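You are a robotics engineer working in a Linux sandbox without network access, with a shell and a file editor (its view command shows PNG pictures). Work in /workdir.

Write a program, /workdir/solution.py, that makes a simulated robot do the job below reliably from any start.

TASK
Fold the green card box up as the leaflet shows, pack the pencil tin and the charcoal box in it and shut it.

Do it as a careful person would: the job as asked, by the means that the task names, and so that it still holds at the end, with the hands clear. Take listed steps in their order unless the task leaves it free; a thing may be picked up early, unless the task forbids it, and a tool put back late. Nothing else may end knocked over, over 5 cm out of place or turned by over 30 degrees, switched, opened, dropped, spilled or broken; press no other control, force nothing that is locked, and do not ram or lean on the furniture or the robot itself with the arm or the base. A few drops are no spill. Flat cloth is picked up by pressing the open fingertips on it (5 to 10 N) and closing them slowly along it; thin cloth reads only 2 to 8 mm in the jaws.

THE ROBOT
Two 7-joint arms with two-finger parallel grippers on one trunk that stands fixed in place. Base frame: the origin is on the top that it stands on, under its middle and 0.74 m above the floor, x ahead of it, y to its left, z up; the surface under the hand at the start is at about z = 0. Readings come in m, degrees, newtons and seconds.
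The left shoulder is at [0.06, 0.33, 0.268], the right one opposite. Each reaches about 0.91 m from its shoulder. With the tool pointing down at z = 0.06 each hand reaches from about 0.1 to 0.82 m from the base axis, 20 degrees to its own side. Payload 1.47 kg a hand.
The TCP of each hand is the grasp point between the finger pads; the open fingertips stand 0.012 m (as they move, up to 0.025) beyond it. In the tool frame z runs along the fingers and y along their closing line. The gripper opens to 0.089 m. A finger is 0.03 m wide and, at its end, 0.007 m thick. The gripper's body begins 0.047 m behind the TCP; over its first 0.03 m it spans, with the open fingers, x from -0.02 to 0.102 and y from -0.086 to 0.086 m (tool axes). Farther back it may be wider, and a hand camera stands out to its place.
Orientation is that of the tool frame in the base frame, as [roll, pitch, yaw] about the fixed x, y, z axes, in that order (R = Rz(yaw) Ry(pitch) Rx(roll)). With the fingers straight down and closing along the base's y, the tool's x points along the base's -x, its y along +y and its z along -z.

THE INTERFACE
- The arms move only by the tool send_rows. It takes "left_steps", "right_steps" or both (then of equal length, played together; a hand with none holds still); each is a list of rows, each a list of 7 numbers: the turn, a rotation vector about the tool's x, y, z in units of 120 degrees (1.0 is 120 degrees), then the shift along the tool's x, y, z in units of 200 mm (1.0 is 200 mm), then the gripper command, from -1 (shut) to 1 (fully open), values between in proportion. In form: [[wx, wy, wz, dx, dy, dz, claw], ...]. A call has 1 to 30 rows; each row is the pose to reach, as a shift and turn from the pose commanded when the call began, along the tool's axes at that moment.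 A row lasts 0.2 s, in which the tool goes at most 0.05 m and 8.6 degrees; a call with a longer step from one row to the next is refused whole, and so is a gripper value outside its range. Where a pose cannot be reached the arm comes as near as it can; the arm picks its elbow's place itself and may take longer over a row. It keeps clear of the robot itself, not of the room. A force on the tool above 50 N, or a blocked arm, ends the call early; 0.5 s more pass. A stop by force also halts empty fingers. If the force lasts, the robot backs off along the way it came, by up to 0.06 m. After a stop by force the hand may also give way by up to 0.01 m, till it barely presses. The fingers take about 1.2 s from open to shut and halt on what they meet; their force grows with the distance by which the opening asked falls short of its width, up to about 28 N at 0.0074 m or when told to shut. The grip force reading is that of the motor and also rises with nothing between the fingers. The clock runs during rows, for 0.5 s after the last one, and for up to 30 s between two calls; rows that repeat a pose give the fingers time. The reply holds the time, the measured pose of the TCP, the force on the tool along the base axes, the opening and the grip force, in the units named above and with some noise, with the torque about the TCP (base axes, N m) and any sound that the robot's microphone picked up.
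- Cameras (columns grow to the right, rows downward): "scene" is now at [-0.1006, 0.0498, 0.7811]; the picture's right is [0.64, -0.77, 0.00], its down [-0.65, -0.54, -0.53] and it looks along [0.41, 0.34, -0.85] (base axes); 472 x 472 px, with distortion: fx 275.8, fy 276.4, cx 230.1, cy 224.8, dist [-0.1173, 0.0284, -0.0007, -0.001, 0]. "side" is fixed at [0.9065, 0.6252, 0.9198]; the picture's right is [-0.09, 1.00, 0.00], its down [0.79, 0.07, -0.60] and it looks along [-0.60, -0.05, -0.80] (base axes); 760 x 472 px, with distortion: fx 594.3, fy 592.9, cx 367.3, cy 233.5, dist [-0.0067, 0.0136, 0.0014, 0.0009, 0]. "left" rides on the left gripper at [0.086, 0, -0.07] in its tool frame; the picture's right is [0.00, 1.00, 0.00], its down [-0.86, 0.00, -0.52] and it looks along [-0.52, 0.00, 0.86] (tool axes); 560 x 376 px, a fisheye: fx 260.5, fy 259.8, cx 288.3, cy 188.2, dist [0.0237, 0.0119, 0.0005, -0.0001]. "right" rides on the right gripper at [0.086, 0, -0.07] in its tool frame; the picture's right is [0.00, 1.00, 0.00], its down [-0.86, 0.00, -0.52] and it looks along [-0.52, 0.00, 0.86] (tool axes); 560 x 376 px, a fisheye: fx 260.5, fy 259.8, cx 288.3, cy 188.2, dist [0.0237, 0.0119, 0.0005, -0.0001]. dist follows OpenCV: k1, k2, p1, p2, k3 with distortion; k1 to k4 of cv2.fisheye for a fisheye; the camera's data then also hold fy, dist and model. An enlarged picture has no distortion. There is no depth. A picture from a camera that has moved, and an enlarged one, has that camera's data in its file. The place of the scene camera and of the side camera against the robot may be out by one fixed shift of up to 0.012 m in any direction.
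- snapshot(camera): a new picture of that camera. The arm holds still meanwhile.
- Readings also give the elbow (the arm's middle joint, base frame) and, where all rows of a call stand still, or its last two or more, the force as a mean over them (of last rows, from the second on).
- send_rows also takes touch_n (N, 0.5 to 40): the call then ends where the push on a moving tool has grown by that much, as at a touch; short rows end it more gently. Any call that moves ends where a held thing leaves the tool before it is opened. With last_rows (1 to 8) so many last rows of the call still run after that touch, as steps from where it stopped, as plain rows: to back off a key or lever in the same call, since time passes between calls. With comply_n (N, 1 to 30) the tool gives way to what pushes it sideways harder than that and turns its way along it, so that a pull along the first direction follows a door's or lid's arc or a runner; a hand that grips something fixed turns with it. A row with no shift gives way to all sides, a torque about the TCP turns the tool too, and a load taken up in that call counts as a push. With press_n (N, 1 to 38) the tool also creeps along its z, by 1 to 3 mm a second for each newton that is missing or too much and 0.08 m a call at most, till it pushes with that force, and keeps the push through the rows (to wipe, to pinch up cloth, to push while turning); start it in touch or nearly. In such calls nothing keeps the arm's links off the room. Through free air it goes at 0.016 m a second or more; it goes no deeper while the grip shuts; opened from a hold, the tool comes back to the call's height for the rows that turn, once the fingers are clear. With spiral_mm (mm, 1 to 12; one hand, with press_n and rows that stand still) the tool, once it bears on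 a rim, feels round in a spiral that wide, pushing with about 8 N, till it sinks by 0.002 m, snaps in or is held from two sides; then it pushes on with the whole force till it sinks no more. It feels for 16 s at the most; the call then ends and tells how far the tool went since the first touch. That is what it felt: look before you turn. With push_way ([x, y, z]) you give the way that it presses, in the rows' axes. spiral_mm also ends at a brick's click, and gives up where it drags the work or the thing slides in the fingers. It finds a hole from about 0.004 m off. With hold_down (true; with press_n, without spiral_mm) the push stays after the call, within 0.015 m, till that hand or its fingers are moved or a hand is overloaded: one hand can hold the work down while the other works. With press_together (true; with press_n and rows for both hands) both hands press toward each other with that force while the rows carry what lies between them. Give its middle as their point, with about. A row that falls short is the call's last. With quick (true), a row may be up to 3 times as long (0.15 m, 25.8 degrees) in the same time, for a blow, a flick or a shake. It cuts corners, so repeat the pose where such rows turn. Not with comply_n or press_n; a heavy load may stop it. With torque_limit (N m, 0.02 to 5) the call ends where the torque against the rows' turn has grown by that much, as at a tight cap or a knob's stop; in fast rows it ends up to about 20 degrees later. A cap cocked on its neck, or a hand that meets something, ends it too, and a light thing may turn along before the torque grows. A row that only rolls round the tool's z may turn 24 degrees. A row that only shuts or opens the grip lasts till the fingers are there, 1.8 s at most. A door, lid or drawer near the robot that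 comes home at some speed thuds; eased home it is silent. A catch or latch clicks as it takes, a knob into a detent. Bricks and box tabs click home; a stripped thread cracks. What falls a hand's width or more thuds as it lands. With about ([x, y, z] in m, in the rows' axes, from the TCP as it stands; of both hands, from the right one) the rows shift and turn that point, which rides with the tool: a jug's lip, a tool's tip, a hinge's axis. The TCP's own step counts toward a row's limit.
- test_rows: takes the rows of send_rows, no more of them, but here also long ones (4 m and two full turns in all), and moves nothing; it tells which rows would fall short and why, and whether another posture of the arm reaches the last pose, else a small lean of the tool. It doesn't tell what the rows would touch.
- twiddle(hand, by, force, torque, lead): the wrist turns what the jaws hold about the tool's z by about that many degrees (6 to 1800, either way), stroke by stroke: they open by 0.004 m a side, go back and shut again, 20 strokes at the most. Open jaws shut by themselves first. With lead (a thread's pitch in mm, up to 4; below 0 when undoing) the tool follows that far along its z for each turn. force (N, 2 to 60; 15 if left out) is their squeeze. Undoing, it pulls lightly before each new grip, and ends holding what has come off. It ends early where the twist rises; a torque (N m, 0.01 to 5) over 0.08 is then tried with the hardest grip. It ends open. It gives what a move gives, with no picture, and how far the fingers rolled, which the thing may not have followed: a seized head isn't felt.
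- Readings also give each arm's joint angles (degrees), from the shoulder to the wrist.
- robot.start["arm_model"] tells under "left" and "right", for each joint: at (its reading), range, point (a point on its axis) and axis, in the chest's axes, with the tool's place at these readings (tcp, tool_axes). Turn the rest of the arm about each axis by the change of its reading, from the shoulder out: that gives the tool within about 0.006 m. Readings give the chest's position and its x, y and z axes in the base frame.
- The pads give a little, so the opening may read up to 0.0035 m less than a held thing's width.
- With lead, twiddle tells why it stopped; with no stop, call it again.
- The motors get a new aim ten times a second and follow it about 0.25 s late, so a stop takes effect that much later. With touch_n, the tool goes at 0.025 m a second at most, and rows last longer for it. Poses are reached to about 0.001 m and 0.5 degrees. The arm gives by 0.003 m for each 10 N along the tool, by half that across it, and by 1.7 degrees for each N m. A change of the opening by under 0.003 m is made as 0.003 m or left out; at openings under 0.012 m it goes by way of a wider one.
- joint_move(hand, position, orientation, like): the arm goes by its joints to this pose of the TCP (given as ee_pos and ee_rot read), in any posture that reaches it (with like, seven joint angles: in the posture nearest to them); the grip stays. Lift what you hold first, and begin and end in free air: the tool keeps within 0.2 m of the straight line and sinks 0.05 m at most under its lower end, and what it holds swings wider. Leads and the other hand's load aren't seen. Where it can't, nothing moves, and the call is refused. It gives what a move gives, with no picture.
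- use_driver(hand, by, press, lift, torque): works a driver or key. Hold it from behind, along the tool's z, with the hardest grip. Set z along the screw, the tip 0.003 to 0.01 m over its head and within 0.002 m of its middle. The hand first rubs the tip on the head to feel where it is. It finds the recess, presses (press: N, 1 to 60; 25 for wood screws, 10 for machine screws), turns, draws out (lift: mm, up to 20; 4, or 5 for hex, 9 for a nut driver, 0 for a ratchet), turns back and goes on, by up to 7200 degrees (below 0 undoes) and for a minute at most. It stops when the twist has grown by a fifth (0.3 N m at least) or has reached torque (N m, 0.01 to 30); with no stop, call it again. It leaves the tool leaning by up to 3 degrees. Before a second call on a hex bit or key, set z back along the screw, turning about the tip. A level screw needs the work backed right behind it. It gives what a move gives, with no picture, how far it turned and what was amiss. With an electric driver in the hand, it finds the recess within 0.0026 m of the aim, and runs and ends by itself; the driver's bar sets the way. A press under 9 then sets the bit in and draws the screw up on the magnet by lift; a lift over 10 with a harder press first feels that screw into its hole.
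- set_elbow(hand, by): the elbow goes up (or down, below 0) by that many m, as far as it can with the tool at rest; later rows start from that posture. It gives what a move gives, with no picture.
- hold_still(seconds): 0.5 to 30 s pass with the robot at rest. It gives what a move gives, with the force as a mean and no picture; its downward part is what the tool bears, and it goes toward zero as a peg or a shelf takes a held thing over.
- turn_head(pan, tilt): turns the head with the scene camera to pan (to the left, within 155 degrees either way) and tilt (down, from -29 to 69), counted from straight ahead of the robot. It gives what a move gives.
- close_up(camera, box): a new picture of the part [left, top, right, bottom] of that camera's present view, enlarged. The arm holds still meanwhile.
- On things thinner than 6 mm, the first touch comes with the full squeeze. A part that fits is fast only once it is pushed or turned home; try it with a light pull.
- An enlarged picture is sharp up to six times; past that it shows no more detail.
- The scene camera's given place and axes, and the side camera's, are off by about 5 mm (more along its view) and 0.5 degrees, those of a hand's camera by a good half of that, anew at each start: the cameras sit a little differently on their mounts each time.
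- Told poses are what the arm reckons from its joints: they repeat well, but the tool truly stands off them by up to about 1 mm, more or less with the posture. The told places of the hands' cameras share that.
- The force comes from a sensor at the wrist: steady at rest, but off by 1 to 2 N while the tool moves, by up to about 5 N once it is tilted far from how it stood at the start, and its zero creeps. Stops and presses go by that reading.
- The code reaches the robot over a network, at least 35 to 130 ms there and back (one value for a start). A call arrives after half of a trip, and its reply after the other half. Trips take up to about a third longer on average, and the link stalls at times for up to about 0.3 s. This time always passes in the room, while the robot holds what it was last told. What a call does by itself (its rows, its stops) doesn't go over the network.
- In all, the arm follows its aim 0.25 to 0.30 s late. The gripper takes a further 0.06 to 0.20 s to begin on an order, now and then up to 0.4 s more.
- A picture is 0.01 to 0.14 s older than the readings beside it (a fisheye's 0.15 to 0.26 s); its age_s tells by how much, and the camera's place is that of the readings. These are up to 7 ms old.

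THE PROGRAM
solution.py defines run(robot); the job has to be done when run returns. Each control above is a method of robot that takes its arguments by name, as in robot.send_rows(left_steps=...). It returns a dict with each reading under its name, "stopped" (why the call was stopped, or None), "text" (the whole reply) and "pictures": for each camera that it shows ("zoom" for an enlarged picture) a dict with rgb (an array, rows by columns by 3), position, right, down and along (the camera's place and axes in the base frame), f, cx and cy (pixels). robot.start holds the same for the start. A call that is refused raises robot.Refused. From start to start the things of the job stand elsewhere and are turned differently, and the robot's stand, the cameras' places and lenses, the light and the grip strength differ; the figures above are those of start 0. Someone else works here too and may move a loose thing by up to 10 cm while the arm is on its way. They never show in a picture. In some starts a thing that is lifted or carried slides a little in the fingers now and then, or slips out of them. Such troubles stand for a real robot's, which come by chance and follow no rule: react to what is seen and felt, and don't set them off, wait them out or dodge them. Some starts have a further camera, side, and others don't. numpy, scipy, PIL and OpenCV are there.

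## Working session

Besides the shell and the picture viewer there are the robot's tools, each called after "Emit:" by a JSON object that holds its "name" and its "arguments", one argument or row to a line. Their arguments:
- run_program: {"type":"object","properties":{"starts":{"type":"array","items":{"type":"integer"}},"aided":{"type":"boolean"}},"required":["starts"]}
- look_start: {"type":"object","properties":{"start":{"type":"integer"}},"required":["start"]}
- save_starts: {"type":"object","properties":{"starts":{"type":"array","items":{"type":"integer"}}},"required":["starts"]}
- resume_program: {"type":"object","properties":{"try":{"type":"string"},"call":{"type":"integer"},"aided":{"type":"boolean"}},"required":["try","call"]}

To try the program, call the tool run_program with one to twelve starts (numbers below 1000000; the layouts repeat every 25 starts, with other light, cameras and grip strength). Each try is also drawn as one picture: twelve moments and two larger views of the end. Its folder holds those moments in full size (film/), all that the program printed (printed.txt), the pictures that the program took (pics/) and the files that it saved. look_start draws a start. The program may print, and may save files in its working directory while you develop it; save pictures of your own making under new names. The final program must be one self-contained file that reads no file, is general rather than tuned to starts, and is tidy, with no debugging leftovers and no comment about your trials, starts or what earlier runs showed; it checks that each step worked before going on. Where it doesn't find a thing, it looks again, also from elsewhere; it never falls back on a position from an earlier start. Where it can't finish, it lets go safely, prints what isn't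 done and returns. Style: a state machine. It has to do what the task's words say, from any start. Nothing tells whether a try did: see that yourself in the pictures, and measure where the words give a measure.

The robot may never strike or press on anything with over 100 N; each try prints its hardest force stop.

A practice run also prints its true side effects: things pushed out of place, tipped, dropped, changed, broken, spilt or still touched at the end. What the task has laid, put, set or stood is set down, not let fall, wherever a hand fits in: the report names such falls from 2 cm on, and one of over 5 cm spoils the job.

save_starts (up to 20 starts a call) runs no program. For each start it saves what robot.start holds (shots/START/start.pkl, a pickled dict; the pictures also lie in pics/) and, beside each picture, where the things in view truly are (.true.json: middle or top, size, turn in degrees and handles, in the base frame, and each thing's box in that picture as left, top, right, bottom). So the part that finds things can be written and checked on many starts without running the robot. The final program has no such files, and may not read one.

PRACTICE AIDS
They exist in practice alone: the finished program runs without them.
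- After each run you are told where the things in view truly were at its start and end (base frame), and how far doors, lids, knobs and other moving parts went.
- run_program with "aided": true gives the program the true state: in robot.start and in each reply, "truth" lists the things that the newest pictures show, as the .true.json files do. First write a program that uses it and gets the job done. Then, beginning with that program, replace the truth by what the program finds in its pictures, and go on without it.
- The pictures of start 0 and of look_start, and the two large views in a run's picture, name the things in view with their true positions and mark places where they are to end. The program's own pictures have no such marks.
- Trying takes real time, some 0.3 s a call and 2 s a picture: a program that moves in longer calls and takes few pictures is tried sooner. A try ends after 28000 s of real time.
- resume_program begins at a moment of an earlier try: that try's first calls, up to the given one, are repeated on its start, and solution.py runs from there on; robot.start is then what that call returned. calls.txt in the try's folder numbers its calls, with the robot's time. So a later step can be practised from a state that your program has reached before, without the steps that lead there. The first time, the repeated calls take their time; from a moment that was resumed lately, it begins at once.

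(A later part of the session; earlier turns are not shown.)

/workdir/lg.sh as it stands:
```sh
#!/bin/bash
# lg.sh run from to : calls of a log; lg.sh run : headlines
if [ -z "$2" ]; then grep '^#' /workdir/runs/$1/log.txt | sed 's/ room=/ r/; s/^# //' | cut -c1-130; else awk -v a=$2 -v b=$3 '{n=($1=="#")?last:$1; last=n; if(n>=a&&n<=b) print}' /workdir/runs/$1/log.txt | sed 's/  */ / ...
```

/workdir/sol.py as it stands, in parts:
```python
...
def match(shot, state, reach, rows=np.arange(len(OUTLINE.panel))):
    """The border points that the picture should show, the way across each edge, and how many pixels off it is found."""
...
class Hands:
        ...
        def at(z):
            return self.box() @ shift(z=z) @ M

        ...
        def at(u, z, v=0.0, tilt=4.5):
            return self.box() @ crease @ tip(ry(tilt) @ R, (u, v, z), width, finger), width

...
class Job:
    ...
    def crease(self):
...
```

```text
truly, parts that move: green card box right front ear turns from 90 (shut) to 0 (open) degrees: -0 at the start, -36.4 to 159.6 on the way, 89.6 at the end; green card box left lid wing turns from 90 (shut) to 0 (open) degrees: 0 at the start, 0 to 0.2 on the way, 0.2 at the end; green card box right side turns from 90 (shut) to 0 (open) degrees: 0 at the start, 0 to 148.7 on the way, 89.7 at the end; green card box left back ear turns from 90 (shut) to 0 (open) degrees: 0 at the start, -44.3 to 156.1 on the way, 90.5 at the end; green card box lid flap turns from 90 (shut) to 0 (open) degrees: 0 at the start, 0 to 0.4 on the way, 0.4 at the end; green card box lid turns from 90 (shut) to 0 (open) degrees: 0 at the start, -0.4 to 0.2 on the way, 0 at the end; green card box right back ear turns from 90 (shut) to 0 (open) degrees: 0 at the start,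 -36.3 to 157.8 on the way, 86.9 at the end; green card box wall top turns from 90 (shut) to 0 (open) degrees: -0 at the start, -0 to 97.4 on the way, 82.3 at the end
# TROUBLE at 422 in crease: the fingers came down on the card
# TROUBLE at 455 in crease: the fingers came down on the card
# TROUBLE at 501 in crease: the fingers came down on the card
# END missing ['right wing', 'left wing', 'flap', 'back wall', 'pencil tin', 'charcoal box', 'lid'] t=885 calls=509 wall

start 106: the simulator could not run this start; take another

start 109: the program ran to its end; ended at 1571 s after 800 calls; force stops 0; side effects: none; picture: runs/073_start109/film.png
truly, at the start (base frame, m): green card box middle [0.341, 0.448, 0.002], turned 154.0 degrees; pencil tin middle [0.495, 0.704, 0.009], turned 146.0 degrees; green card box inside top [0.34, 0.446, 0.003], turned 154.0 degrees; charcoal box middle [0.04, 0.147, 0.009], turned -39.0 degrees; green card box leaflet middle [0.472, 0.162, 0.133], turned -129.0 degrees; green card box lid flap middle [0.208, 0.174, 0.002], turned to 0.0 degrees (shut 90.0, open 0.0); green card box left lid wing middle [0.34, 0.214, 0.002], turned to 0.0 degrees (shut 90.0, open 0.0); green card box front wall middle [0.388, 0.543, 0.002], turned to -0.0 degrees (shut 90.0, open 0.0); green card box wall top middle [0.4, 0.568, 0.002], turned to -0.0 degrees (shut 90.0, open 0.0); green card box inner wall middle [0.412, 0.593, 0.002], turned to -0.0 degrees (shut 90.0, open 0.0); green card box right front ear middle [0.288, 0.593, 0.002], turned to -0.0 degrees (shut 90.0, open 0.0); green card box right side middle [0.241, 0.496, 0.002], turned to 0.0 degrees (shut 90.0, open 0.0); green card box left front ear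 middle [0.488, 0.496, 0.002], turned to -0.0 degrees (shut 90.0, open 0.0); green card box lid middle [0.251, 0.261, 0.002], turned to 0.0 degrees (shut 90.0, open 0.0); green card box left side middle [0.441, 0.399, 0.002], turned to 0.0 degrees (shut 90.0, open 0.0); green card box back wall middle [0.295, 0.352, 0.002], turned to -0.0 degrees (shut 90.0, open 0.0)
truly, at the end (base frame, m): green card box middle [0.375, 0.501, 0.002], turned 153.0 degrees; pencil tin middle [0.386, 0.522, 0.012], turned 153.0 degrees; green card box inside top [0.374, 0.499, 0.003], turned 153.0 degrees; charcoal box middle [0.364, 0.462, 0.012], turned 153.0 degrees; green card box wall top middle [0.41, 0.571, 0.051], turned to 84.1 degrees (shut 90.0, open 0.0); green card box lid middle [0.371, 0.494, 0.047], turned to 94.5 degrees (shut 90.0, open 0.0); green card box front wall middle [0.411, 0.574, 0.026], turned to 89.4 degrees (shut 90.0, open 0.0); green card box inner wall middle [0.408, 0.567, 0.027], turned to 95.0 degrees (shut 90.0, open 0.0); green card box lid flap middle [0.406, 0.563, 0.024], turned to 85.3 degrees (shut 90.0, open 0.0); green card box left front ear middle [0.461, 0.545, 0.026], turned to 89.6 degrees (shut 90.0, open 0.0); green card box right front ear middle [0.359, 0.596, 0.026], turned to 89.6 degrees (shut 90.0, open 0.0); green card box back wall middle [0.337, 0.427, 0.026], turned to 87.9 degrees (shut 90.0, open 0.0); green card box left back ear middle [0.392, 0.405, 0.026], turned to 92.0 degrees (shut 90.0, open 0.0); green card box right back ear middle [0.286, 0.457, 0.026], turned to 89.7 degrees (shut 90.0, open 0.0); green card box left lid wing middle [0.446, 0.459, 0.028], turned to 87.9 degrees (shut 90.0, open 0.0); green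 card box right lid wing middle [0.3, 0.533, 0.028], turned to 91.3 degrees (shut 90.0, open 0.0)
truly, parts that move: green card box lid flap turns from 90 (shut) to 0 (open) degrees: 0 at the start, 0 to 114.4 on the way, 85.3 at the end; green card box left lid wing turns from 90 (shut) to 0 (open) degrees: 0 at the start, 0 to 156.8 on the way, 87.9 at the end; green card box front wall turns from 90 (shut) to 0 (open) degrees: -0 at the start, -0.1 to 90.8 on the way, 89.4 at the end; green card box wall top turns from 90 (shut) to 0 (open) degrees: -0 at the start, -0 to 97.7 on the way, 84.1 at the end; green card box inner wall turns from 90 (shut) to 0 (open) degrees: -0 at the start, -0 to 108.9 on the way, 95 at the end; green card box right front ear turns from 90 (shut) to 0 (open) degrees: -0 at the start, -42.3 to 159.7 on the way, 89.6 at the end; green card box right side turns from 90 (shut) to 0 (open) degrees: 0 at the start, 0 to 150.2 on the way, 89.7 at the end; green card box left front ear turns from 90 (shut) to 0 (open) degrees: -0 at the start, -36.8 to 161.8 on the way, 89.6 at the end
# TROUBLE at 461 in crease: the right arm was stopped: stopped in row 22 (left hand): the arm was blocked (arm near the 
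# TROUBLE at 675 in pack: the left arm was stopped: stopped in row 7 (left hand): the held thing left the tool; the comm
# TROUBLE at 690 in pack: the left arm was stopped: stopped in row 3 (left hand): the held thing left the tool; the comm
# END missing [] t=1571 calls=800 wall=2919 cpu=529

start 111: the program ran to its end; ended at 1080 s after 610 calls; force stops 0; side effects: none; picture: runs/073_start111/film.png
truly, at the start (base frame, m): green card box middle [0.315, 0.425, 0.002], turned 108.0 degrees; pencil tin middle [0.578, 0.695, 0.009], turned -28.0 degrees; green card box inside top [0.314, 0.424, 0.003], turned 108.0 degrees; charcoal box middle [0.13, 0.132, 0.009], turned 160.0 degrees; green card box front wall middle [0.416, 0.458, 0.002], turned to -0.0 degrees (shut 90.0, open 0.0); green card box right side middle [0.28, 0.53, 0.002], turned to 0.0 degrees (shut 90.0, open 0.0); green card box wall top middle [0.443, 0.467, 0.002], turned to -0.0 degrees (shut 90.0, open 0.0); green card box right front ear middle [0.382, 0.564, 0.002], turned to -0.0 degrees (shut 90.0, open 0.0); green card box leaflet middle [0.614, 0.291, 0.133], turned -138.0 degrees; green card box inner wall middle [0.469, 0.476, 0.002], turned to 0.0 degrees (shut 90.0, open 0.0); green card box left side middle [0.35, 0.319, 0.002], turned to 0.0 degrees (shut 90.0, open 0.0); green card box back wall middle [0.214, 0.391, 0.002], turned to -0.0 degrees (shut 90.0, open 0.0); green card box left front ear middle [0.452, 0.353, 0.002], turned to -0.0 degrees (shut 90.0, open 0.0); green card box right back ear middle [0.18, 0.497, 0.002], turned to 0.0 degrees (shut 90.0, open 0.0); green card box left back ear middle [0.25, 0.286, 0.002], turned to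 0.0 degrees (shut 90.0, open 0.0); green card box lid middle [0.119, 0.36, 0.002], turned to 0.0 degrees (shut 90.0, open 0.0)
truly, at the end (base frame, m): green card box middle [0.398, 0.49, 0.002], turned 151.0 degrees; pencil tin middle [0.411, 0.51, 0.012], turned -29.0 degrees; green card box inside top [0.397, 0.488, 0.003], turned 151.0 degrees; charcoal box middle [0.378, 0.456, 0.012], turned -29.0 degrees; green card box wall top middle [0.435, 0.559, 0.051], turned to 83.5 degrees (shut 90.0, open 0.0); green card box lid middle [0.394, 0.484, 0.048], turned to 94.2 degrees (shut 90.0, open 0.0); green card box front wall middle [0.437, 0.562, 0.026], turned to 89.4 degrees (shut 90.0, open 0.0); green card box inner wall middle [0.433, 0.555, 0.027], turned to 95.6 degrees (shut 90.0, open 0.0); green card box lid flap middle [0.431, 0.552, 0.024], turned to 85.7 degrees (shut 90.0, open 0.0); green card box left front ear middle [0.486, 0.531, 0.026], turned to 89.6 degrees (shut 90.0, open 0.0); green card box right front ear middle [0.385, 0.586, 0.026], turned to 89.6 degrees (shut 90.0, open 0.0); green card box back wall middle [0.358, 0.418, 0.026], turned to 88.1 degrees (shut 90.0, open 0.0); green card box left back ear middle [0.412, 0.393, 0.026], turned to 91.0 degrees (shut 90.0, open 0.0); green card box right back ear middle [0.308, 0.45, 0.026], turned to 90.8 degrees (shut 90.0, open 0.0); green card box left lid wing middle [0.467, 0.447, 0.029], turned to 91.6 degrees (shut 90.0, open 0.0); green card box right lid wing middle [0.324, 0.526, 0.029], turned to 90.5 degrees (shut 90.0, open 0.0)
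truly, parts that move: green card box front wall turns from 90 (shut) to 0 (open) degrees: -0 at the start, -0 to 90.5 on the way, 89.4 at the end; green card box right side turns from 90 (shut) to 0 (open) degrees: 0 at the start, 0 to 147 on the way, 89.1 at the end; green card box wall top turns from 90 (shut) to 0 (open) degrees: -0 at the start, -0 to 97.7 on the way, 83.5 at the end; green card box right front ear turns from 90 (shut) to 0 (open) degrees: -0 at the start, -29 to 157.8 on the way, 89.6 at the end; green card box inner wall turns from 90 (shut) to 0 (open) degrees: 0 at the start, 0 to 109.1 on the way, 95.6 at the end; green card box left side turns from 90 (shut) to 0 (open) degrees: 0 at the start, 0 to 146.8 on the way, 89.1 at the end; green card box back wall turns from 90 (shut) to 0 (open) degrees: -0 at the start, -1.9 to 90.7 on the way, 88.1 at the end; green card box left front ear turns from 90 (shut) to 0 (open) degrees: -0 at the start, -27.9 to 154 on the way, 89.6 at the end
# END missing [] t=1080 calls=610 wall=1715 cpu=106

start 112: the program ran to its end; ended at 1131 s after 603 calls; force stops 0; side effects: none; picture: runs/073_start112/film.png
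truly, at the start (base frame, m): green card box middle [0.33, 0.453, 0.002], turned 132.0 degrees; pencil tin middle [0.535, 0.564, 0.009], turned -44.0 degrees; green card box inside top [0.329, 0.452, 0.003], turned 132.0 degrees; charcoal box middle [0.047, 0.141, 0.009], turned 81.0 degrees; green card box leaflet middle [0.502, 0.094, 0.133], turned -143.0 degrees; green card box right side middle [0.255, 0.535, 0.002], turned to 0.0 degrees (shut 90.0, open 0.0); green card box right back ear middle [0.177, 0.464, 0.002], turned to 0.0 degrees (shut 90.0, open 0.0); green card box left back ear middle [0.326, 0.3, 0.002], turned to 0.0 degrees (shut 90.0, open 0.0); green card box right front ear middle [0.335, 0.607, 0.002], turned to -0.0 degrees (shut 90.0, open 0.0); green card box left lid wing middle [0.241, 0.237, 0.002], turned to 0.0 degrees (shut 90.0, open 0.0); green card box left side middle [0.404, 0.37, 0.002], turned to 0.0 degrees (shut 90.0, open 0.0); green card box right lid wing middle [0.106, 0.387, 0.002], turned to 0.0 degrees (shut 90.0, open 0.0)
truly, at the end (base frame, m): green card box middle [0.389, 0.472, 0.002], turned 152.0 degrees; pencil tin middle [0.404, 0.489, 0.012], turned -28.0 degrees; green card box inside top [0.388, 0.47, 0.003], turned 152.0 degrees; charcoal box middle [0.369, 0.437, 0.012], turned 152.0 degrees; green card box wall top middle [0.426, 0.541, 0.051], turned to 84.1 degrees (shut 90.0, open 0.0); green card box lid middle [0.386, 0.466, 0.047], turned to 94.7 degrees (shut 90.0, open 0.0); green card box front wall middle [0.428, 0.544, 0.026], turned to 89.4 degrees (shut 90.0, open 0.0); green card box inner wall middle [0.424, 0.538, 0.027], turned to 95.1 degrees (shut 90.0, open 0.0); green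 card box lid flap middle [0.422, 0.534, 0.024], turned to 85.1 degrees (shut 90.0, open 0.0); green card box left front ear middle [0.477, 0.514, 0.026], turned to 89.6 degrees (shut 90.0, open 0.0); green card box right front ear middle [0.376, 0.568, 0.026], turned to 89.6 degrees (shut 90.0, open 0.0); green card box back wall middle [0.35, 0.399, 0.026], turned to 87.8 degrees (shut 90.0, open 0.0); green card box left back ear middle [0.405, 0.375, 0.026], turned to 89.6 degrees (shut 90.0, open 0.0); green card box right back ear middle [0.301, 0.431, 0.026], turned to 90.8 degrees (shut 90.0, open 0.0); green card box left lid wing middle [0.459, 0.429, 0.028], turned to 92.1 degrees (shut 90.0, open 0.0); green card box right lid wing middle [0.315, 0.506, 0.028], turned to 92.4 degrees (shut 90.0, open 0.0)
truly, parts that move: green card box right side turns from 90 (shut) to 0 (open) degrees: 0 at the start, 0 to 151.1 on the way, 90 at the end; green card box right back ear turns from 90 (shut) to 0 (open) degrees: 0 at the start, -45.7 to 157 on the way, 90.8 at the end; green card box left back ear turns from 90 (shut) to 0 (open) degrees: 0 at the start, -27.9 to 156.3 on the way, 89.6 at the end; green card box right front ear turns from 90 (shut) to 0 (open) degrees: -0 at the start, -45.8 to 158.3 on the way, 89.6 at the end; green card box left lid wing turns from 90 (shut) to 0 (open) degrees: 0 at the start, 0 to 155.1 on the way, 92.1 at the end; green card box left side turns from 90 (shut) to 0 (open) degrees: 0 at the start, 0 to 146.6 on the way, 89 at the end; green card box right lid wing turns from 90 (shut) to 0 (open) degrees: 0 at the start, 0 to 155.5 on the way, 92.4 at the end; green card box front wall turns from 90 (shut) to 0 (open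) degrees: -0 at the start, -0.1 to 90.6 on the way, 89.4 at the end
# END missing [] t=1130 calls=603 wall=1768 cpu=140

start 114: the program ran to its end; ended at 1251 s after 692 calls; force stops 0; side effects: none; picture: runs/073_start114/film.png
truly, at the start (base frame, m): green card box middle [0.261, 0.435, 0.002], turned 122.0 degrees; pencil tin middle [0.49, 0.646, 0.009], turned -146.0 degrees; green card box inside top [0.259, 0.434, 0.003], turned 122.0 degrees; charcoal box middle [0.09, 0.142, 0.009], turned 155.0 degrees; green card box leaflet middle [0.399, 0.173, 0.133], turned -139.0 degrees; green card box right side middle [0.203, 0.53, 0.002], turned to 0.0 degrees (shut 90.0, open 0.0); green card box right back ear middle [0.113, 0.474, 0.002], turned to 0.0 degrees (shut 90.0, open 0.0); green card box right front ear middle [0.294, 0.586, 0.002], turned to -0.0 degrees (shut 90.0, open 0.0)
truly, at the end (base frame, m): green card box middle [0.227, 0.443, 0.002], turned 15.0 degrees; pencil tin middle [0.228, 0.42, 0.012], turned -165.0 degrees; green card box inside top [0.226, 0.445, 0.003], turned 15.0 degrees; charcoal box middle [0.218, 0.482, 0.012], turned -165.0 degrees; green card box wall top middle [0.247, 0.368, 0.051], turned to 82.7 degrees (shut 90.0, open 0.0); green card box front wall middle [0.248, 0.364, 0.026], turned to 89.5 degrees (shut 90.0, open 0.0); green card box inner wall middle [0.246, 0.371, 0.027], turned to 96.4 degrees (shut 90.0, open 0.0); green card box lid flap middle [0.245, 0.375, 0.024], turned to 87.1 degrees (shut 90.0, open 0.0); green card box right front ear middle [0.303, 0.383, 0.026], turned to 89.6 degrees (shut 90.0, open 0.0); green card box left front ear middle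 [0.192, 0.353, 0.025], turned to 89.6 degrees (shut 90.0, open 0.0); green card box lid middle [0.225, 0.449, 0.047], turned to 93.0 degrees (shut 90.0, open 0.0); green card box left lid wing middle [0.147, 0.425, 0.028], turned to 91.3 degrees (shut 90.0, open 0.0); green card box right lid wing middle [0.305, 0.468, 0.028], turned to 91.1 degrees (shut 90.0, open 0.0); green card box right side middle [0.31, 0.466, 0.026], turned to 89.5 degrees (shut 90.0, open 0.0); green card box back wall middle [0.205, 0.522, 0.026], turned to 89.5 degrees (shut 90.0, open 0.0); green card box left side middle [0.144, 0.421, 0.026], turned to 91.2 degrees (shut 90.0, open 0.0)
truly, parts that move: green card box right side turns from 90 (shut) to 0 (open) degrees: 0 at the start, 0 to 145.3 on the way, 89.5 at the end; green card box right back ear turns from 90 (shut) to 0 (open) degrees: 0 at the start, -25.5 to 156.4 on the way, 89.5 at the end; green card box right front ear turns from 90 (shut) to 0 (open) degrees: -0 at the start, -25.5 to 157.9 on the way, 89.6 at the end; green card box front wall turns from 90 (shut) to 0 (open) degrees: -0 at the start, -0.1 to 90.5 on the way, 89.5 at the end; green card box wall top turns from 90 (shut) to 0 (open) degrees: -0 at the start, -0 to 98.2 on the way, 82.7 at the end; green card box inner wall turns from 90 (shut) to 0 (open) degrees: -0 at the start, -0 to 109.4 on the way, 96.4 at the end; green card box back wall turns from 90 (shut) to 0 (open) degrees: -0 at the start, -0.2 to 90.5 on the way, 89.5 at the end; green card box left side turns from 90 (shut) to 0 (open) degrees: 0 at the start, 0 to 154.6 on the way, 91.2 at the end
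# END missing [] t=1251 calls=692 wall=1840 cpu=127

start 115: the program ran to its end; ended at 1129 s after 606 calls; force stops 0; side effects: none; picture: runs/073_start115/film.png
truly, at the start (base frame, m): green card box middle [0.27, 0.418, 0.002], turned 163.0 degrees; pencil tin middle [0.513, 0.617, 0.009], turned -93.0 degrees; green card box inside top [0.27, 0.416, 0.003], turned 163.0 degrees; charcoal box middle [-0.001, 0.129, 0.009], turned -111.0 degrees; green card box leaflet middle [0.457, 0.069, 0.133], turned -144.0 degrees; green card box left lid wing middle [0.305, 0.187, 0.002], turned to 0.0 degrees (shut 90.0, open 0.0); green card box right front ear middle [0.196, 0.553, 0.002], turned to -0.0 degrees (shut 90.0, open 0.0); green card box left back ear middle [0.345, 0.284, 0.002], turned to 0.0 degrees (shut 90.0, open 0.0); green card box lid flap middle [0.181, 0.128, 0.002], turned to 0.0 degrees (shut 90.0, open 0.0); green card box lid middle [0.209, 0.22, 0.002], turned to 0.0 degrees (shut 90.0, open 0.0)
truly, at the end (base frame, m): green card box middle [0.452, 0.471, 0.002], turned 143.0 degrees; pencil tin middle [0.468, 0.487, 0.012], turned -38.0 degrees; green card box inside top [0.451, 0.47, 0.003], turned 143.0 degrees; charcoal box middle [0.427, 0.44, 0.012], turned -37.0 degrees; green card box wall top middle [0.5, 0.534, 0.051], turned to 82.8 degrees (shut 90.0, open 0.0); green card box lid middle [0.448, 0.466, 0.047], turned to 94.6 degrees (shut 90.0, open 0.0); green card box front wall middle [0.502, 0.536, 0.026], turned to 89.5 degrees (shut 90.0, open 0.0); green card box inner wall middle [0.497, 0.53, 0.027], turned to 96.3 degrees (shut 90.0, open 0.0); green card box lid flap middle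 [0.495, 0.527, 0.024], turned to 85.2 degrees (shut 90.0, open 0.0); green card box right front ear middle [0.454, 0.568, 0.026], turned to 89.6 degrees (shut 90.0, open 0.0); green card box left front ear middle [0.545, 0.499, 0.025], turned to 89.6 degrees (shut 90.0, open 0.0); green card box back wall middle [0.402, 0.406, 0.026], turned to 87.9 degrees (shut 90.0, open 0.0); green card box left back ear middle [0.451, 0.374, 0.025], turned to 91.5 degrees (shut 90.0, open 0.0); green card box right back ear middle [0.358, 0.446, 0.026], turned to 91.9 degrees (shut 90.0, open 0.0); green card box left lid wing middle [0.514, 0.418, 0.028], turned to 93.0 degrees (shut 90.0, open 0.0); green card box right lid wing middle [0.385, 0.517, 0.028], turned to 91.2 degrees (shut 90.0, open 0.0)
truly, parts that move: green card box left lid wing turns from 90 (shut) to 0 (open) degrees: 0 at the start, 0 to 156.5 on the way, 93 at the end; green card box right front ear turns from 90 (shut) to 0 (open) degrees: -0 at the start, -45.5 to 161 on the way, 89.6 at the end; green card box left back ear turns from 90 (shut) to 0 (open) degrees: 0 at the start, -64 to 157 on the way, 91.5 at the end; green card box lid flap turns from 90 (shut) to 0 (open) degrees: 0 at the start, 0 to 115.3 on the way, 85.2 at the end; green card box lid turns from 90 (shut) to 0 (open) degrees: 0 at the start, -0.8 to 94.6 on the way, 94.6 at the end; green card box inner wall turns from 90 (shut) to 0 (open) degrees: 0 at the start, 0 to 109.7 on the way, 96.3 at the end; green card box wall top turns from 90 (shut) to 0 (open) degrees: -0 at the start, -0 to 97.5 on the way, 82.8 at the end; green card box front wall turns from 90 (shut) to 0 (open) degrees: -0 at the start, -0.1 to 90.6 on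 the way, 89.5 at the end
# TROUBLE at 540 in crease: the box is not to be seen
# END missing [] t=1129 calls=606 wall=1751 cpu=137

start 116: the program ran to its end; ended at 1548 s after 849 calls; force stops 0; side effects: none; picture: runs/073_start116/film.png
truly, at the start (base frame, m): green card box middle [0.341, 0.477, 0.002], turned 112.0 degrees; pencil tin middle [0.595, 0.679, 0.009], turned 78.0 degrees; green card box inside top [0.34, 0.476, 0.003], turned 112.0 degrees; charcoal box middle [0.076, 0.196, 0.009], turned 179.0 degrees; green card box leaflet middle [0.49, 0.197, 0.133], turned -144.0 degrees; green card box right side middle [0.3, 0.58, 0.002], turned to 0.0 degrees (shut 90.0, open 0.0); green card box front wall middle [0.44, 0.516, 0.002], turned to -0.0 degrees (shut 90.0, open 0.0); green card box right front ear middle [0.4, 0.62, 0.002], turned to -0.0 degrees (shut 90.0, open 0.0); green card box wall top middle [0.466, 0.526, 0.002], turned to -0.0 degrees (shut 90.0, open 0.0); green card box inner wall middle [0.491, 0.537, 0.002], turned to 0.0 degrees (shut 90.0, open 0.0); green card box back wall middle [0.243, 0.437, 0.002], turned to -0.0 degrees (shut 90.0, open 0.0); green card box left side middle [0.383, 0.373, 0.002], turned to 0.0 degrees (shut 90.0, open 0.0); green card box right back ear middle [0.202, 0.54, 0.002], turned to 0.0 degrees (shut 90.0, open 0.0); green card box left front ear middle [0.482, 0.413, 0.002], turned to -0.0 degrees (shut 90.0, open 0.0); green card box left back ear middle [0.284, 0.334, 0.002], turned to 0.0 degrees (shut 90.0, open 0.0); green card box lid middle [0.149, 0.4, 0.002], turned to 0.0 degrees (shut 90.0, open 0.0)
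truly, at the end (base frame, m): green card box middle [0.384, 0.503, 0.002], turned 148.0 degrees; pencil tin middle [0.4, 0.523, 0.012], turned 148.0 degrees; green card box inside top [0.383, 0.502, 0.003], turned 148.0 degrees; charcoal box middle [0.365, 0.468, 0.012], turned 148.0 degrees; green card box wall top middle [0.425, 0.57, 0.051], turned to 82.8 degrees (shut 90.0, open 0.0); green card box lid middle [0.38, 0.498, 0.047], turned to 94.6 degrees (shut 90.0, open 0.0); green card box front wall middle [0.426, 0.573, 0.026], turned to 89.5 degrees (shut 90.0, open 0.0); green card box inner wall middle [0.423, 0.567, 0.027], turned to 96.3 degrees (shut 90.0, open 0.0); green card box lid flap middle [0.42, 0.563, 0.024], turned to 85.2 degrees (shut 90.0, open 0.0); green card box left front ear middle [0.474, 0.54, 0.026], turned to 89.6 degrees (shut 90.0, open 0.0); green card box right front ear middle [0.376, 0.6, 0.026], turned to 89.6 degrees (shut 90.0, open 0.0); green card box back wall middle [0.341, 0.433, 0.026], turned to 87.8 degrees (shut 90.0, open 0.0); green card box left back ear middle [0.394, 0.406, 0.026], turned to 91.4 degrees (shut 90.0, open 0.0); green card box right back ear middle [0.293, 0.468, 0.026], turned to 91.5 degrees (shut 90.0, open 0.0); green card box left lid wing middle [0.451, 0.457, 0.028], turned to 92.4 degrees (shut 90.0, open 0.0); green card box right lid wing middle [0.312, 0.542, 0.028], turned to 93.2 degrees (shut 90.0, open 0.0)
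truly, parts that move: green card box right side turns from 90 (shut) to 0 (open) degrees: 0 at the start, 0 to 151.7 on the way, 89.8 at the end; green card box front wall turns from 90 (shut) to 0 (open) degrees: -0 at the start, -0 to 90.6 on the way, 89.5 at the end; green card box right front ear turns from 90 (shut) to 0 (open) degrees: -0 at the start, -47.9 to 156.2 on the way, 89.6 at the end; green card box wall top turns from 90 (shut) to 0 (open) degrees: -0 at the start, -0 to 97.5 on the way, 82.8 at the end; green card box inner wall turns from 90 (shut) to 0 (open) degrees: 0 at the start, 0 to 109.5 on the way, 96.3 at the end; green card box back wall turns from 90 (shut) to 0 (open) degrees: -0 at the start, -1.9 to 90.6 on the way, 87.8 at the end; green card box left side turns from 90 (shut) to 0 (open) degrees: 0 at the start, 0 to 145.6 on the way, 88.9 at the end; green card box right back ear turns from 90 (shut) to 0 (open) degrees: 0 at the start, -47.9 to 158.8 on the way, 91.5 at the end
# TROUBLE at 681 in pack: the charcoal box has been moved
# TROUBLE at 709 in pack: the charcoal box has been moved
# TROUBLE at 737 in pack: the charcoal box has been moved
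# END missing [] t=1548 calls=849 wall=2196 cpu=156

start 117: the program ran to its end; ended at 1445 s after 807 calls; force stops 0; side effects: none; picture: runs/073_start117/film.png
truly, at the start (base frame, m): green card box middle [0.298, 0.392, 0.002], turned 122.0 degrees; pencil tin middle [0.474, 0.62, 0.009], turned 100.0 degrees; green card box inside top [0.297, 0.391, 0.003], turned 122.0 degrees; charcoal box middle [0.005, 0.135, 0.009], turned -82.0 degrees; green card box leaflet middle [0.378, 0.055, 0.133], turned -144.0 degrees; green card box front wall middle [0.389, 0.448, 0.002], turned to -0.0 degrees (shut 90.0, open 0.0); green card box wall top middle [0.412, 0.463, 0.002], turned to -0.0 degrees (shut 90.0, open 0.0); green card box inner wall middle [0.436, 0.477, 0.002], turned to 0.0 degrees (shut 90.0, open 0.0); green card box right front ear middle [0.332, 0.543, 0.002], turned to -0.0 degrees (shut 90.0, open 0.0); green card box left front ear middle [0.448, 0.354, 0.002], turned to -0.0 degrees (shut 90.0, open 0.0); green card box right side middle [0.24, 0.487, 0.002], turned to 0.0 degrees (shut 90.0, open 0.0); green card box left side middle [0.356, 0.298, 0.002], turned to 0.0 degrees (shut 90.0, open 0.0); green card box left back ear middle [0.266, 0.242, 0.002], turned to 0.0 degrees (shut 90.0, open 0.0); green card box back wall middle [0.208, 0.337, 0.002], turned to -0.0 degrees (shut 90.0, open 0.0); green card box left lid wing middle [0.172, 0.196, 0.002], turned to 0.0 degrees (shut 90.0, open 0.0); green card box right back ear middle [0.15, 0.432, 0.002], turned to 0.0 degrees (shut 90.0, open 0.0)
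truly, at the end (base frame, m): green card box middle [0.352, 0.495, 0.002], turned 161.0 degrees; pencil tin middle [0.359, 0.516, 0.012], turned 161.0 degrees; green card box inside top [0.352, 0.493, 0.003], turned 161.0 degrees; charcoal box middle [0.339, 0.454, 0.012], turned 162.0 degrees; green card box wall top middle [0.377, 0.569, 0.051], turned to 83.9 degrees (shut 90.0, open 0.0); green card box front wall middle [0.378, 0.572, 0.026], turned to 89.4 degrees (shut 90.0, open 0.0); green card box lid middle [0.35, 0.489, 0.047], turned to 93.1 degrees (shut 90.0, open 0.0); green card box inner wall middle [0.376, 0.565, 0.027], turned to 95.2 degrees (shut 90.0, open 0.0); green card box lid flap middle [0.375, 0.562, 0.024], turned to 86.9 degrees (shut 90.0, open 0.0); green card box left front ear middle [0.432, 0.55, 0.026], turned to 89.6 degrees (shut 90.0, open 0.0); green card box right front ear middle [0.323, 0.587, 0.026], turned to 89.6 degrees (shut 90.0, open 0.0); green card box back wall middle [0.326, 0.417, 0.026], turned to 89.3 degrees (shut 90.0, open 0.0); green card box right back ear middle [0.271, 0.44, 0.026], turned to 92.1 degrees (shut 90.0, open 0.0); green card box left back ear middle [0.383, 0.401, 0.026], turned to 89.5 degrees (shut 90.0, open 0.0); green card box right lid wing middle [0.274, 0.518, 0.028], turned to 91.8 degrees (shut 90.0, open 0.0); green card box left lid wing middle [0.428, 0.465, 0.028], turned to 92.3 degrees (shut 90.0, open 0.0)
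truly, parts that move: green card box front wall turns from 90 (shut) to 0 (open) degrees: -0 at the start, -0.1 to 90.7 on the way, 89.4 at the end; green card box wall top turns from 90 (shut) to 0 (open) degrees: -0 at the start, -0 to 97.7 on the way, 83.9 at the end; green card box inner wall turns from 90 (shut) to 0 (open) degrees: 0 at the start, 0 to 100.4 on the way, 95.2 at the end; green card box right front ear turns from 90 (shut) to 0 (open) degrees: -0 at the start, -39.5 to 159.7 on the way, 89.6 at the end; green card box left front ear turns from 90 (shut) to 0 (open) degrees: -0 at the start, -44.4 to 157.6 on the way, 89.6 at the end; green card box right side turns from 90 (shut) to 0 (open) degrees: 0 at the start, 0 to 149.5 on the way, 89 at the end; green card box left side turns from 90 (shut) to 0 (open) degrees: 0 at the start, 0 to 150.9 on the way, 89.5 at the end; green card box left back ear turns from 90 (shut) to 0 (open) degrees: 0 at the start, -44.4 to 156.5 on the way, 89.5 at the end
# TROUBLE at 331 in crease: the inner wall doesn't come home
# END missing [] t=1445 calls=807 wall=2157 cpu=161

start 118: the program ran to its end; ended at 1243 s after 682 calls; force stops 1, the hardest at 61 N; side effects: none; picture: runs/073_start118/film.png
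truly, at the start (base frame, m): green card box middle [0.289, 0.377, 0.002], turned 104.0 degrees; pencil tin middle [0.525, 0.588, 0.009], turned -128.0 degrees; green card box inside top [0.288, 0.376, 0.003], turned 104.0 degrees; charcoal box middle [0.101, 0.093, 0.009], turned -55.0 degrees; green card box leaflet middle [0.55, 0.147, 0.133], turned -151.0 degrees; green card box left side middle [0.316, 0.269, 0.002], turned to 0.0 degrees (shut 90.0, open 0.0); green card box right side middle [0.263, 0.485, 0.002], turned to 0.0 degrees (shut 90.0, open 0.0); green card box left front ear middle [0.42, 0.294, 0.002], turned to -0.0 degrees (shut 90.0, open 0.0); green card box right back ear middle [0.16, 0.459, 0.002], turned to 0.0 degrees (shut 90.0, open 0.0); green card box left back ear middle [0.213, 0.244, 0.002], turned to 0.0 degrees (shut 90.0, open 0.0); green card box right front ear middle [0.368, 0.51, 0.002], turned to -0.0 degrees (shut 90.0, open 0.0)
truly, at the end (base frame, m): green card box middle [0.516, 0.41, 0.002], turned 128.0 degrees; pencil tin middle [0.535, 0.422, 0.012], turned -52.0 degrees; green card box inside top [0.514, 0.409, 0.003], turned 128.0 degrees; charcoal box middle [0.48, 0.391, 0.012], turned -52.0 degrees; green card box wall top middle [0.577, 0.458, 0.051], turned to 83.5 degrees (shut 90.0, open 0.0); green card box lid middle [0.511, 0.406, 0.047], turned to 93.6 degrees (shut 90.0, open 0.0); green card box front wall middle [0.58, 0.46, 0.026], turned to 89.4 degrees (shut 90.0, open 0.0); green card box inner wall middle [0.574, 0.456, 0.027], turned to 95.6 degrees (shut 90.0, open 0.0); green card box lid flap middle [0.571, 0.453, 0.024], turned to 86.3 degrees (shut 90.0, open 0.0); green card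 box left front ear middle [0.613, 0.413, 0.026], turned to 89.6 degrees (shut 90.0, open 0.0); green card box right front ear middle [0.542, 0.503, 0.026], turned to 89.6 degrees (shut 90.0, open 0.0); green card box back wall middle [0.451, 0.359, 0.026], turned to 88.8 degrees (shut 90.0, open 0.0); green card box left back ear middle [0.491, 0.315, 0.026], turned to 91.0 degrees (shut 90.0, open 0.0); green card box right back ear middle [0.417, 0.407, 0.026], turned to 89.5 degrees (shut 90.0, open 0.0); green card box left lid wing middle [0.563, 0.344, 0.028], turned to 93.2 degrees (shut 90.0, open 0.0); green card box left side middle [0.569, 0.342, 0.026], turned to 90.4 degrees (shut 90.0, open 0.0)
truly, parts that move: green card box left side turns from 90 (shut) to 0 (open) degrees: 0 at the start, 0 to 153.7 on the way, 90.4 at the end; green card box right side turns from 90 (shut) to 0 (open) degrees: 0 at the start, 0 to 145.1 on the way, 88.9 at the end; green card box left front ear turns from 90 (shut) to 0 (open) degrees: -0 at the start, -54.6 to 156.7 on the way, 89.6 at the end; green card box right back ear turns from 90 (shut) to 0 (open) degrees: 0 at the start, -24.9 to 159.3 on the way, 89.5 at the end; green card box left back ear turns from 90 (shut) to 0 (open) degrees: 0 at the start, -54.5 to 156.9 on the way, 91 at the end; green card box right front ear turns from 90 (shut) to 0 (open) degrees: -0 at the start, -25 to 156.2 on the way, 89.6 at the end; green card box front wall turns from 90 (shut) to 0 (open) degrees: -0 at the start, -0.1 to 90.6 on the way, 89.4 at the end; green card box wall top turns from 90 (shut) to 0 (open) degrees: -0 at the start, -0 to 97.8 on the way, 83.5 at the end
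# TROUBLE at 329 in crease: the right arm was stopped: stopped in row 2 (right hand): the force on the tool passed its l
# TROUBLE at 507 in pack: the charcoal box has been moved
# TROUBLE at 594 in shift_box: the box is not to be seen
# END missing [] t=1243 calls=682 wall=1853 cpu=131
```

```bash
cd /workdir; for r in 113 109 115 116 117 118; do echo == $r; grep 'TROUBLE' runs/073_start$r/log.txt | cut -c11-150; done; ./lg.sh 073_start113 | grep -A40 "wing" | grep -v TROUBLE | cut -c1-110 | head -14
```

```text
== 113
at 328 in crease: the right wing doesn't come up
at 355 in crease: the fingers came down on the card
at 396 in crease: the fingers came down on the card
at 422 in crease: the fingers came down on the card
at 455 in crease: the fingers came down on the card
at 501 in crease: the fingers came down on the card
== 109
at 461 in crease: the right arm was stopped: stopped in row 22 (left hand): the arm was blocked (arm near the other arm); the commanded pose
at 675 in pack: the left arm was stopped: stopped in row 7 (left hand): the held thing left the tool; the commanded pose is now the measured
at 690 in pack: the left arm was stopped: stopped in row 3 (left hand): the held thing left the tool; the commanded pose is now the measured
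== 115
at 540 in crease: the box is not to be seen
== 116
at 570 in pack: the charcoal box has been moved
at 579 in pack: the charcoal box has been moved
at 605 in pack: the charcoal box has been moved
at 630 in pack: the charcoal box has been moved
at 663 in pack: the charcoal box has been moved
at 681 in pack: the charcoal box has been moved
at 709 in pack: the charcoal box has been moved
at 737 in pack: the charcoal box has been moved
== 117
at 331 in crease: the inner wall doesn't come home
== 118
at 329 in crease: the right arm was stopped: stopped in row 2 (right hand): the force on the tool passed its limit at 61 N (the readings are
at 507 in pack: the charcoal box has been moved
at 594 in shift_box: the box is not to be seen
279 t=508 shift_box  [right wing] v0 by left r24 at (377,492,132.7) -> (457,612,140.2)
294 t=538 crease  [right wing] v0 by left r24 at (457,612,139.7)
338 t=611 crease  [right wing] v0 by left r24 at (462,608,139.0)
376 t=666 crease  [right wing] v0 by left r24 at (461,606,139.1)
406 t=710 crease  [right wing] v0 by left r24 at (461,605,139.1)
437 t=754 crease  [right wing] v0 by left r22 at (459,603,139.2)
474 t=835 crease  [right wing] v0 by left r20 at (458,602,139.3)
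END missing ['right wing', 'left wing', 'flap', 'back wall', 'pencil tin', 'charcoal box', 'lid'] t=885 calls=
```

```bash
cd /workdir; ./lg.sh 073_start113 303 362 125 | grep -v -E "snap|set_ |travel|view"
```

```text
 305 trk r (456,613,139.9) n=177 f=0.92 sd=0.4,0.12 0s
 305 ERR (1,-0,-0.4) c(2,8,1.0)
 306 t=556 approach<hold:1547 r tip=[3.7 252.8 101.6] F=[-0.4 0. 0.8] w=0.0 
 307 t=559 hold:1564 r tip=[4.1 252.2 23.6] F=[-0.2 -0.2 1.] w=0.0 
 308 t=561 hold:1566 r tip=[3.7 252.4 15.5] F=[-0.2 -0.3 1.1] w=0.0 
 309 t=563 hold:1571 r tip=[3.3 253.4 13.5] F=[-2.3 0.6 27.7] w=0.0 
 315 trk lr (456,613,140.0) n=191 f=0.94 sd=0.3,0.08 0s
 315 ERR (1,0,-0.3) c(2,8,1.0)
 316 t=570 approach<land:1547 l tip=[115.1 234.3 86.4] F=[-1.2 0.3 0.8] w=39.6 O=[-1 -1 27] 
 317 t=574 land<fold:1595 l tip=[114.6 235.1 8.2] F=[-1.3 0.1 1.3] w=39.6 O=[-1 -1 27] 
 318 t=576 land<fold:1598 l tip=[114.6 234.8 2.2] F=[-1.1 0.5 1.7] w=39.6 O=[-1 -1 27] 
 319 t=579 fold:1631 l tip=[92.3 234.5 25.2] F=[9.7 -0.2 3.] w=41.6 O=[-6 3 29] RW=35
 320 t=580 fold:1634 l tip=[110.8 235.2 2.5] F=[-0.8 1.1 3.3] w=39.6 O=[-5 3 29] RW=11
 321 t=584 fold:1631 l tip=[85.9 235.9 31.3] F=[9.1 4.3 6.9] w=41.6 O=[-7 3 29] RW=50
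 322 t=585 fold:1634 l tip=[111.6 234.8 3.3] F=[-1.1 1.9 5.4] w=39.6 O=[-6 2 29] RW=13
 323 t=589 fold:1631 l tip=[82.8 235.9 28.3] F=[1.4 0.3 -1.9] w=40.0 O=[-7 3 29] RW=57
 324 t=590 fold:1634 l tip=[111.7 234.3 3.8] F=[-0.9 0.1 4.7] w=39.6 O=[-7 3 29] RW=17
 325 t=593 fold:1631 l tip=[82.8 235.8 28.7] F=[1.2 0.1 -1.5] w=40.0 O=[-7 2 29] RW=57
 326 t=595 fold:1634 l tip=[111.5 234.1 3.3] F=[-1.7 1.3 5.] w=40.0 O=[-6 3 29] RW=15
 327 t=598 fold:1631 l tip=[82.6 235.3 29.7] F=[0.9 -0.4 -0.8] w=40.0 O=[-6 2 29] RW=58
 328 t=599 fold:1634 l tip=[111.6 234.4 3.9] F=[-1.5 1.5 5.8] w=40.0 O=[-6 2 29] RW=16
# TROUBLE at 328 in crease: the right wing doesn't come up
 329 t=601 let_go<recover:2139 l tip=[110.9 235.5 93.7] F=[-1.9 -0.3 0.4] w=39.6 O=[-6 2 29] RW=23
 330 t=604 go<give_way:918 l tip=[-65.3 244.5 282.6] F=[-1.6 -0. 0.5] w=39.6 O=[-6 2 28] 
 331 t=605 go<give_way:918 l tip=[-87.9 255.2 306.4] F=[-2. 0.4 0.6] w=39.6 O=[-6 2 28] 
 332 t=606 go<give_way:918 l tip=[-164.2 336.7 306.8] F=[-1.5 0.3 0.7] w=39.6 el=49 O=[-6 2 29] 
 334 t=609 release<let_go:1585 r tip=[7.7 254.4 79.7] F=[-0.6 -0. 1.2] w=0.0 
 335 t=610 hold release<let_go:1586 r tip=[7.8 253.8 80.7] F=[-0.3 -0.1 1.1] w=0.0 
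 336 t=611 release<let_go:1586 r tip=[4.7 247.7 110.2] F=[-0.6 0.2 0.8] w=0.0 
 338 trk lr (462,608,139.0) n=427 f=0.83 sd=0.3,0.11 RW=12~2.4(42, 3) 0s
 338 ERR (0,-1,-0.4) RW-11 c(2,8,1.0)
# 338 t=611 crease [right wing] v0 by left room=24 at (462,608,139.0)
 341 trk lr (462,608,139.0) n=405 f=0.86 sd=0.3,0.10 0s
 341 ERR (0,-1,-0.4) RW-11 c(2,8,1.0)
 342 t=615 approach<hold:1547 r tip=[3.3 251.5 100.9] F=[-0.3 0.2 0.7] w=0.0 
 343 t=619 hold:1564 r tip=[3.4 251.5 22.5] F=[-0.5 0.1 1.] w=0.0 
 344 t=620 hold:1566 r tip=[3.6 251.5 14.6] F=[-0.6 0. 1.] w=0.0 
 345 t=623 hold:1571 r tip=[3.5 252.6 13.6] F=[-1.2 -0.5 26.8] w=0.0 
 352 trk lr (462,608,139.2) n=173 f=0.85 sd=0.3,0.08 0s
 352 ERR (0,-0,-0.3) RW-11 c(2,8,1.0)
 353 t=631 approach<land:1547 l tip=[115.8 234.1 86.7] F=[-1.5 -0.2 1.1] w=39.6 el=41 O=[-1 0 27] 
 354 t=635 land<fold:1595 l tip=[115.4 234.3 8.3] F=[-1.4 -0. 1.] w=39.6 O=[-1 -1 27] 
 355 t=636 land<fold:1598 l tip=[115.2 234.3 6.7] F=[-1.7 -0.4 1.2] w=39.6 O=[-1 -1 27] 
# TROUBLE at 355 in crease: the fingers came down on the card
 356 t=638 let_go<recover:2139 l tip=[115. 234.3 96.5] F=[-1.4 -0.3 0.5] w=39.6 el=43 O=[-1 -1 27] 
 357 t=641 go<give_way:918 l tip=[-52.8 210.7 223.2] F=[-1.5 -0.2 0.9] w=39.6 O=[-1 -1 27] 
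 358 t=642 go<give_way:918 l tip=[-80.1 216.7 241.6] F=[-1.7 -0.4 0.9] w=39.6 O=[-1 -1 27] 
 359 t=644 go<give_way:918 l tip=[-165.3 331.7 305.3] F=[-1.4 -0.5 0.9] w=39.6 el=41 O=[-1 -1 27] 
 361 t=646 hold go<give_way:918 l tip=[-165.1 331.5 304.8] F=[-1.5 -0.2 0.9] w=39.6 el=41 O=[-1 0 27] 
 362 t=647 go<give_way:918 l tip=[-165.2 332.7 306.4] F=[-1.5 -0.7 0.9] w=39.6 el=43 O=[-1 -1 27] 
```

```bash
cd /workdir; cat > /tmp/t2.py <<'E'
import re,glob,collections,numpy as np
L=open('/workdir/sol.py').read().split('\n')
ln={k:[i+1 for i,l in enumerate(L) if k in l] for k in ('*map(lifting','np.r_[0, np.linspace(0, 45, 12)]','at(0.025), at(0.007)')}
out=collections.defaultdict(list)
for f in sorted(glob.glob('/workdir/runs/073_*/log.txt')):
    ang={}
    for l in open(f):
        if m:=re.match(r'# \d+ .*crease.*\[(.*)\]',l): name=m.group(1); k=0
        for a,v in re.findall(r' ([A-Z]{1,3})=(-?\d+)(?= |$)',l) if 'trk' not in l else []: ang[a]=int(v)
        m=re.search(r':(\d+) . tip=.*F=\[(.*?)\]',l)
        if not m: continue
        n=int(m.group(1)); F=np.array(m.group(2).split(),float)
        if n in ln['at(0.025), at(0.007)']: F0=F
        if n in ln['*map(lifting']+ln['np.r_[0, np.linspace(0, 45, 12)]']:
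            k+=1; ab=''.join(w[0] for w in name.split()).upper()
            u={'right':[1,0,0],'left':[-1,0,0],'flap':[0,1,0],'front':[0,-1,0]}[name.split()[0]]
            if k>1 or name=='front wall': out[name.split()[-1]].append(f"{ang.get(ab,0)}:{(F-F0)@u:.1f}({F0@u:+.1f})")
for k,v in out.items(): print(k,' '.join(v))
E
python /tmp/t2.py
```

```text
side 55:3.6(-0.2) 51:5.0(+0.1) 4:0.3(+0.0) 51:5.9(+0.0) 55:3.8(-0.1) 51:4.0(+0.2) 51:5.1(+0.1) 55:3.3(-0.2) 7:-0.1(+0.2) 53:5.5(+0.2) 56:3.5(-0.4) 0:0.4(+0.1) 4:0.0(+0.1) 49:5.8(+0.1) 54:2.8(+0.0) 49:4.9(+0.5) 54:3.4(-0.1) 55:3.2(+0.3) 53:4.2(+0.3) 53:6.7(-0.1) 52:6.9(+0.3) 7:0.2(-0.2) 52:4.2(-0.2) 57:3.2(+0.3) 55:2.8(-0.5) 53:6.9(-0.2) 9:-0.1(+0.3) 55:4.0(+0.3)
wall 28:3.4(+0.8) 29:2.4(+0.3) 27:3.0(-0.1) 28:3.2(+0.4) 29:3.1(+0.1) 27:2.9(-0.7) 27:2.9(-0.6) 27:2.6(+0.4) 27:2.8(+0.3) 30:2.5(+0.5) 28:2.9(-0.4)
wing 57:4.2(+0.2) 56:3.8(-0.3) 58:3.6(-0.3) 53:5.3(+0.4) 58:4.4(-0.2) 53:7.3(+0.2) 54:6.6(+0.1) 52:6.4(-0.3) 59:3.3(-0.5) 54:5.5(+0.4) 50:10.4(-1.3) 57:2.7(-1.3) 57:2.5(-1.3) 58:2.2(-1.3) 54:7.0(+0.3) 56:3.9(-0.2) 64:3.7(+0.2) 51:6.0(-0.5) 54:7.8(+0.4) 56:5.2(-0.4) 58:6.5(+0.8) 59:3.3(-0.6) 53:6.0(+0.1) 56:4.0(+0.2)
flap 49:8.9(+0.7) 53:5.4(+0.7) 56:5.0(+0.5) 45:9.7(-0.2) 51:6.8(-0.2) 49:8.5(-0.8) 51:6.4(-0.4) 46:9.5(-0.2) 50:8.1(-0.2) 50:8.4(-0.4) 47:9.7(-0.1) 52:7.1(-0.1) 54:5.5(-1.2) 46:7.9(+0.3)
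```

```bash
cd /workdir; ./lg.sh 073_start118 | grep -B2 -A2 "at 329" | cut -c1-130; ./lg.sh 073_start118 322 331 170;  ./lg.sh 073_start109 | grep -B2 -A1 "at 461" | cut -c1-130; ./lg.sh 073_start109 456 462 200
```

```text
304 t=555 shift_box  [right wing] v0 by left r24 at (390,502,142.6) -> (550,482,135.1)
323 t=592 crease  [right wing] v0 by left r24 at (551,480,134.9)
TROUBLE at 329 in crease: the right arm was stopped: stopped in row 2 (right hand): the force on the tool passed its limit at 61 N
333 t=602 shift_box  [right wing] v0 by left r24 at (573,540,106.5) -> (573,460,121.5)
344 t=621 crease  [right wing] v0 by left r24 at (570,463,120.9)
 322 t=592 leave_wall<slide:1807 l tip=[0.1 -79.2 94.8] F=[0.3 0.4 0.1] w=34.8 
 323 t=592 snap look_at_box<shift_box:1453 
 323 trk l (551,480,134.9) n=153 f=0.83 sd=0.4,0.13 0s
 323 ERR (0,0,-0.1)
# 323 t=592 crease [right wing] v0 by left room=24 at (551,480,134.9)
 324 t=594 go<travel:918 r tip=[-245.8 474. 178.2] F=[-0.3 1.3 0.9] w=0.0 el=44 
 325 t=595 set_ go<travel:918 
 326 t=597 go<travel:918 r tip=[-156.4 431. 228.8] F=[-0. 1.3 0.2] w=0.0 el=42 
 327 t=598 set_ go<travel:918 
 328 t=599 go<travel:918 r tip=[-49.6 297.4 192.2] F=[-9.9 12.1 40.4] w=0.0 
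 329 t=600 go<travel:918 r tip=[-44.8 289.4 193.4] F=[-2.5 -0.6 -2.] w=0.0 STOP row 2 (right hand): the force on the tool passed its limit at 61 N (the reading
# TROUBLE at 329 in crease: the right arm was stopped: stopped in row 2 (right hand): the force on the tool passed its limit at 61 N (the readings are from after the stop
 330 t=601 let_go<recover:2139 l tip=[1.8 -79.8 94.4] F=[0.1 0.4 0.5] w=34.8 
 331 t=602 let_go<recover:2139 r tip=[-43.4 289.6 192.3] F=[-0.1 0.4 0.3] w=0.0 
429 t=768 shift_box  [back wall] v0 by right r18 at (267,472,168.8) -> (307,518,163.6)
442 t=793 crease  [back wall] v0 by right r19 at (308,519,163.0)
TROUBLE at 461 in crease: the right arm was stopped: stopped in row 22 (left hand): the arm was blocked (arm near the other arm); 
574 t=1120 shift_box  [back wall] v0 by right r18 at (371,607,167.4) -> (371,493,152.4)
 456 t=818 approach<back_wall:1547 r tip=[-0.2 360.2 99.5] F=[-1. 0.5 1.2] w=0.0 el=186 O=[0 0 0] 
 457 t=819 back_wall:1744 l tip=[-1.6 -85.5 31.5] F=[-0.8 0.3 -0.1] w=9.5 BW=-2
 458 t=823 back_wall:1745 r tip=[0.1 360.5 15.] F=[-1. 0.6 1.4] w=0.0 el=186 O=[-1 0 0] 
 459 t=825 back_wall:1747 r tip=[0.7 268.8 14.8] F=[-1.1 1.6 1.4] w=0.0 el=186 O=[-1 -1 -1] F=70
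 460 t=826 back_wall:1748 l tip=[-1.8 -79.3 29.8] F=[-0.7 -0.4 0.3] w=9.5 F=68 L=7
 461 t=832 back_wall:1751 r tip=[0.6 167.4 133.4] F=[-0.7 1.7 1.] w=0.0 el=188 O=[-1 -1 0] BW=53 F=61 L=9 STOP row 22 (left hand): the arm was blocked (arm near the other arm); the commanded
# TROUBLE at 461 in crease: the right arm was stopped: stopped in row 22 (left hand): the arm was blocked (arm near the other arm); the commanded pose is now the measured one
 462 t=833 let_go<recover:2138 l tip=[-1.8 -79.1 29.3] F=[-0.7 -0.1 -0.1] w=24.7 BW=44 IW=95 L=7
```

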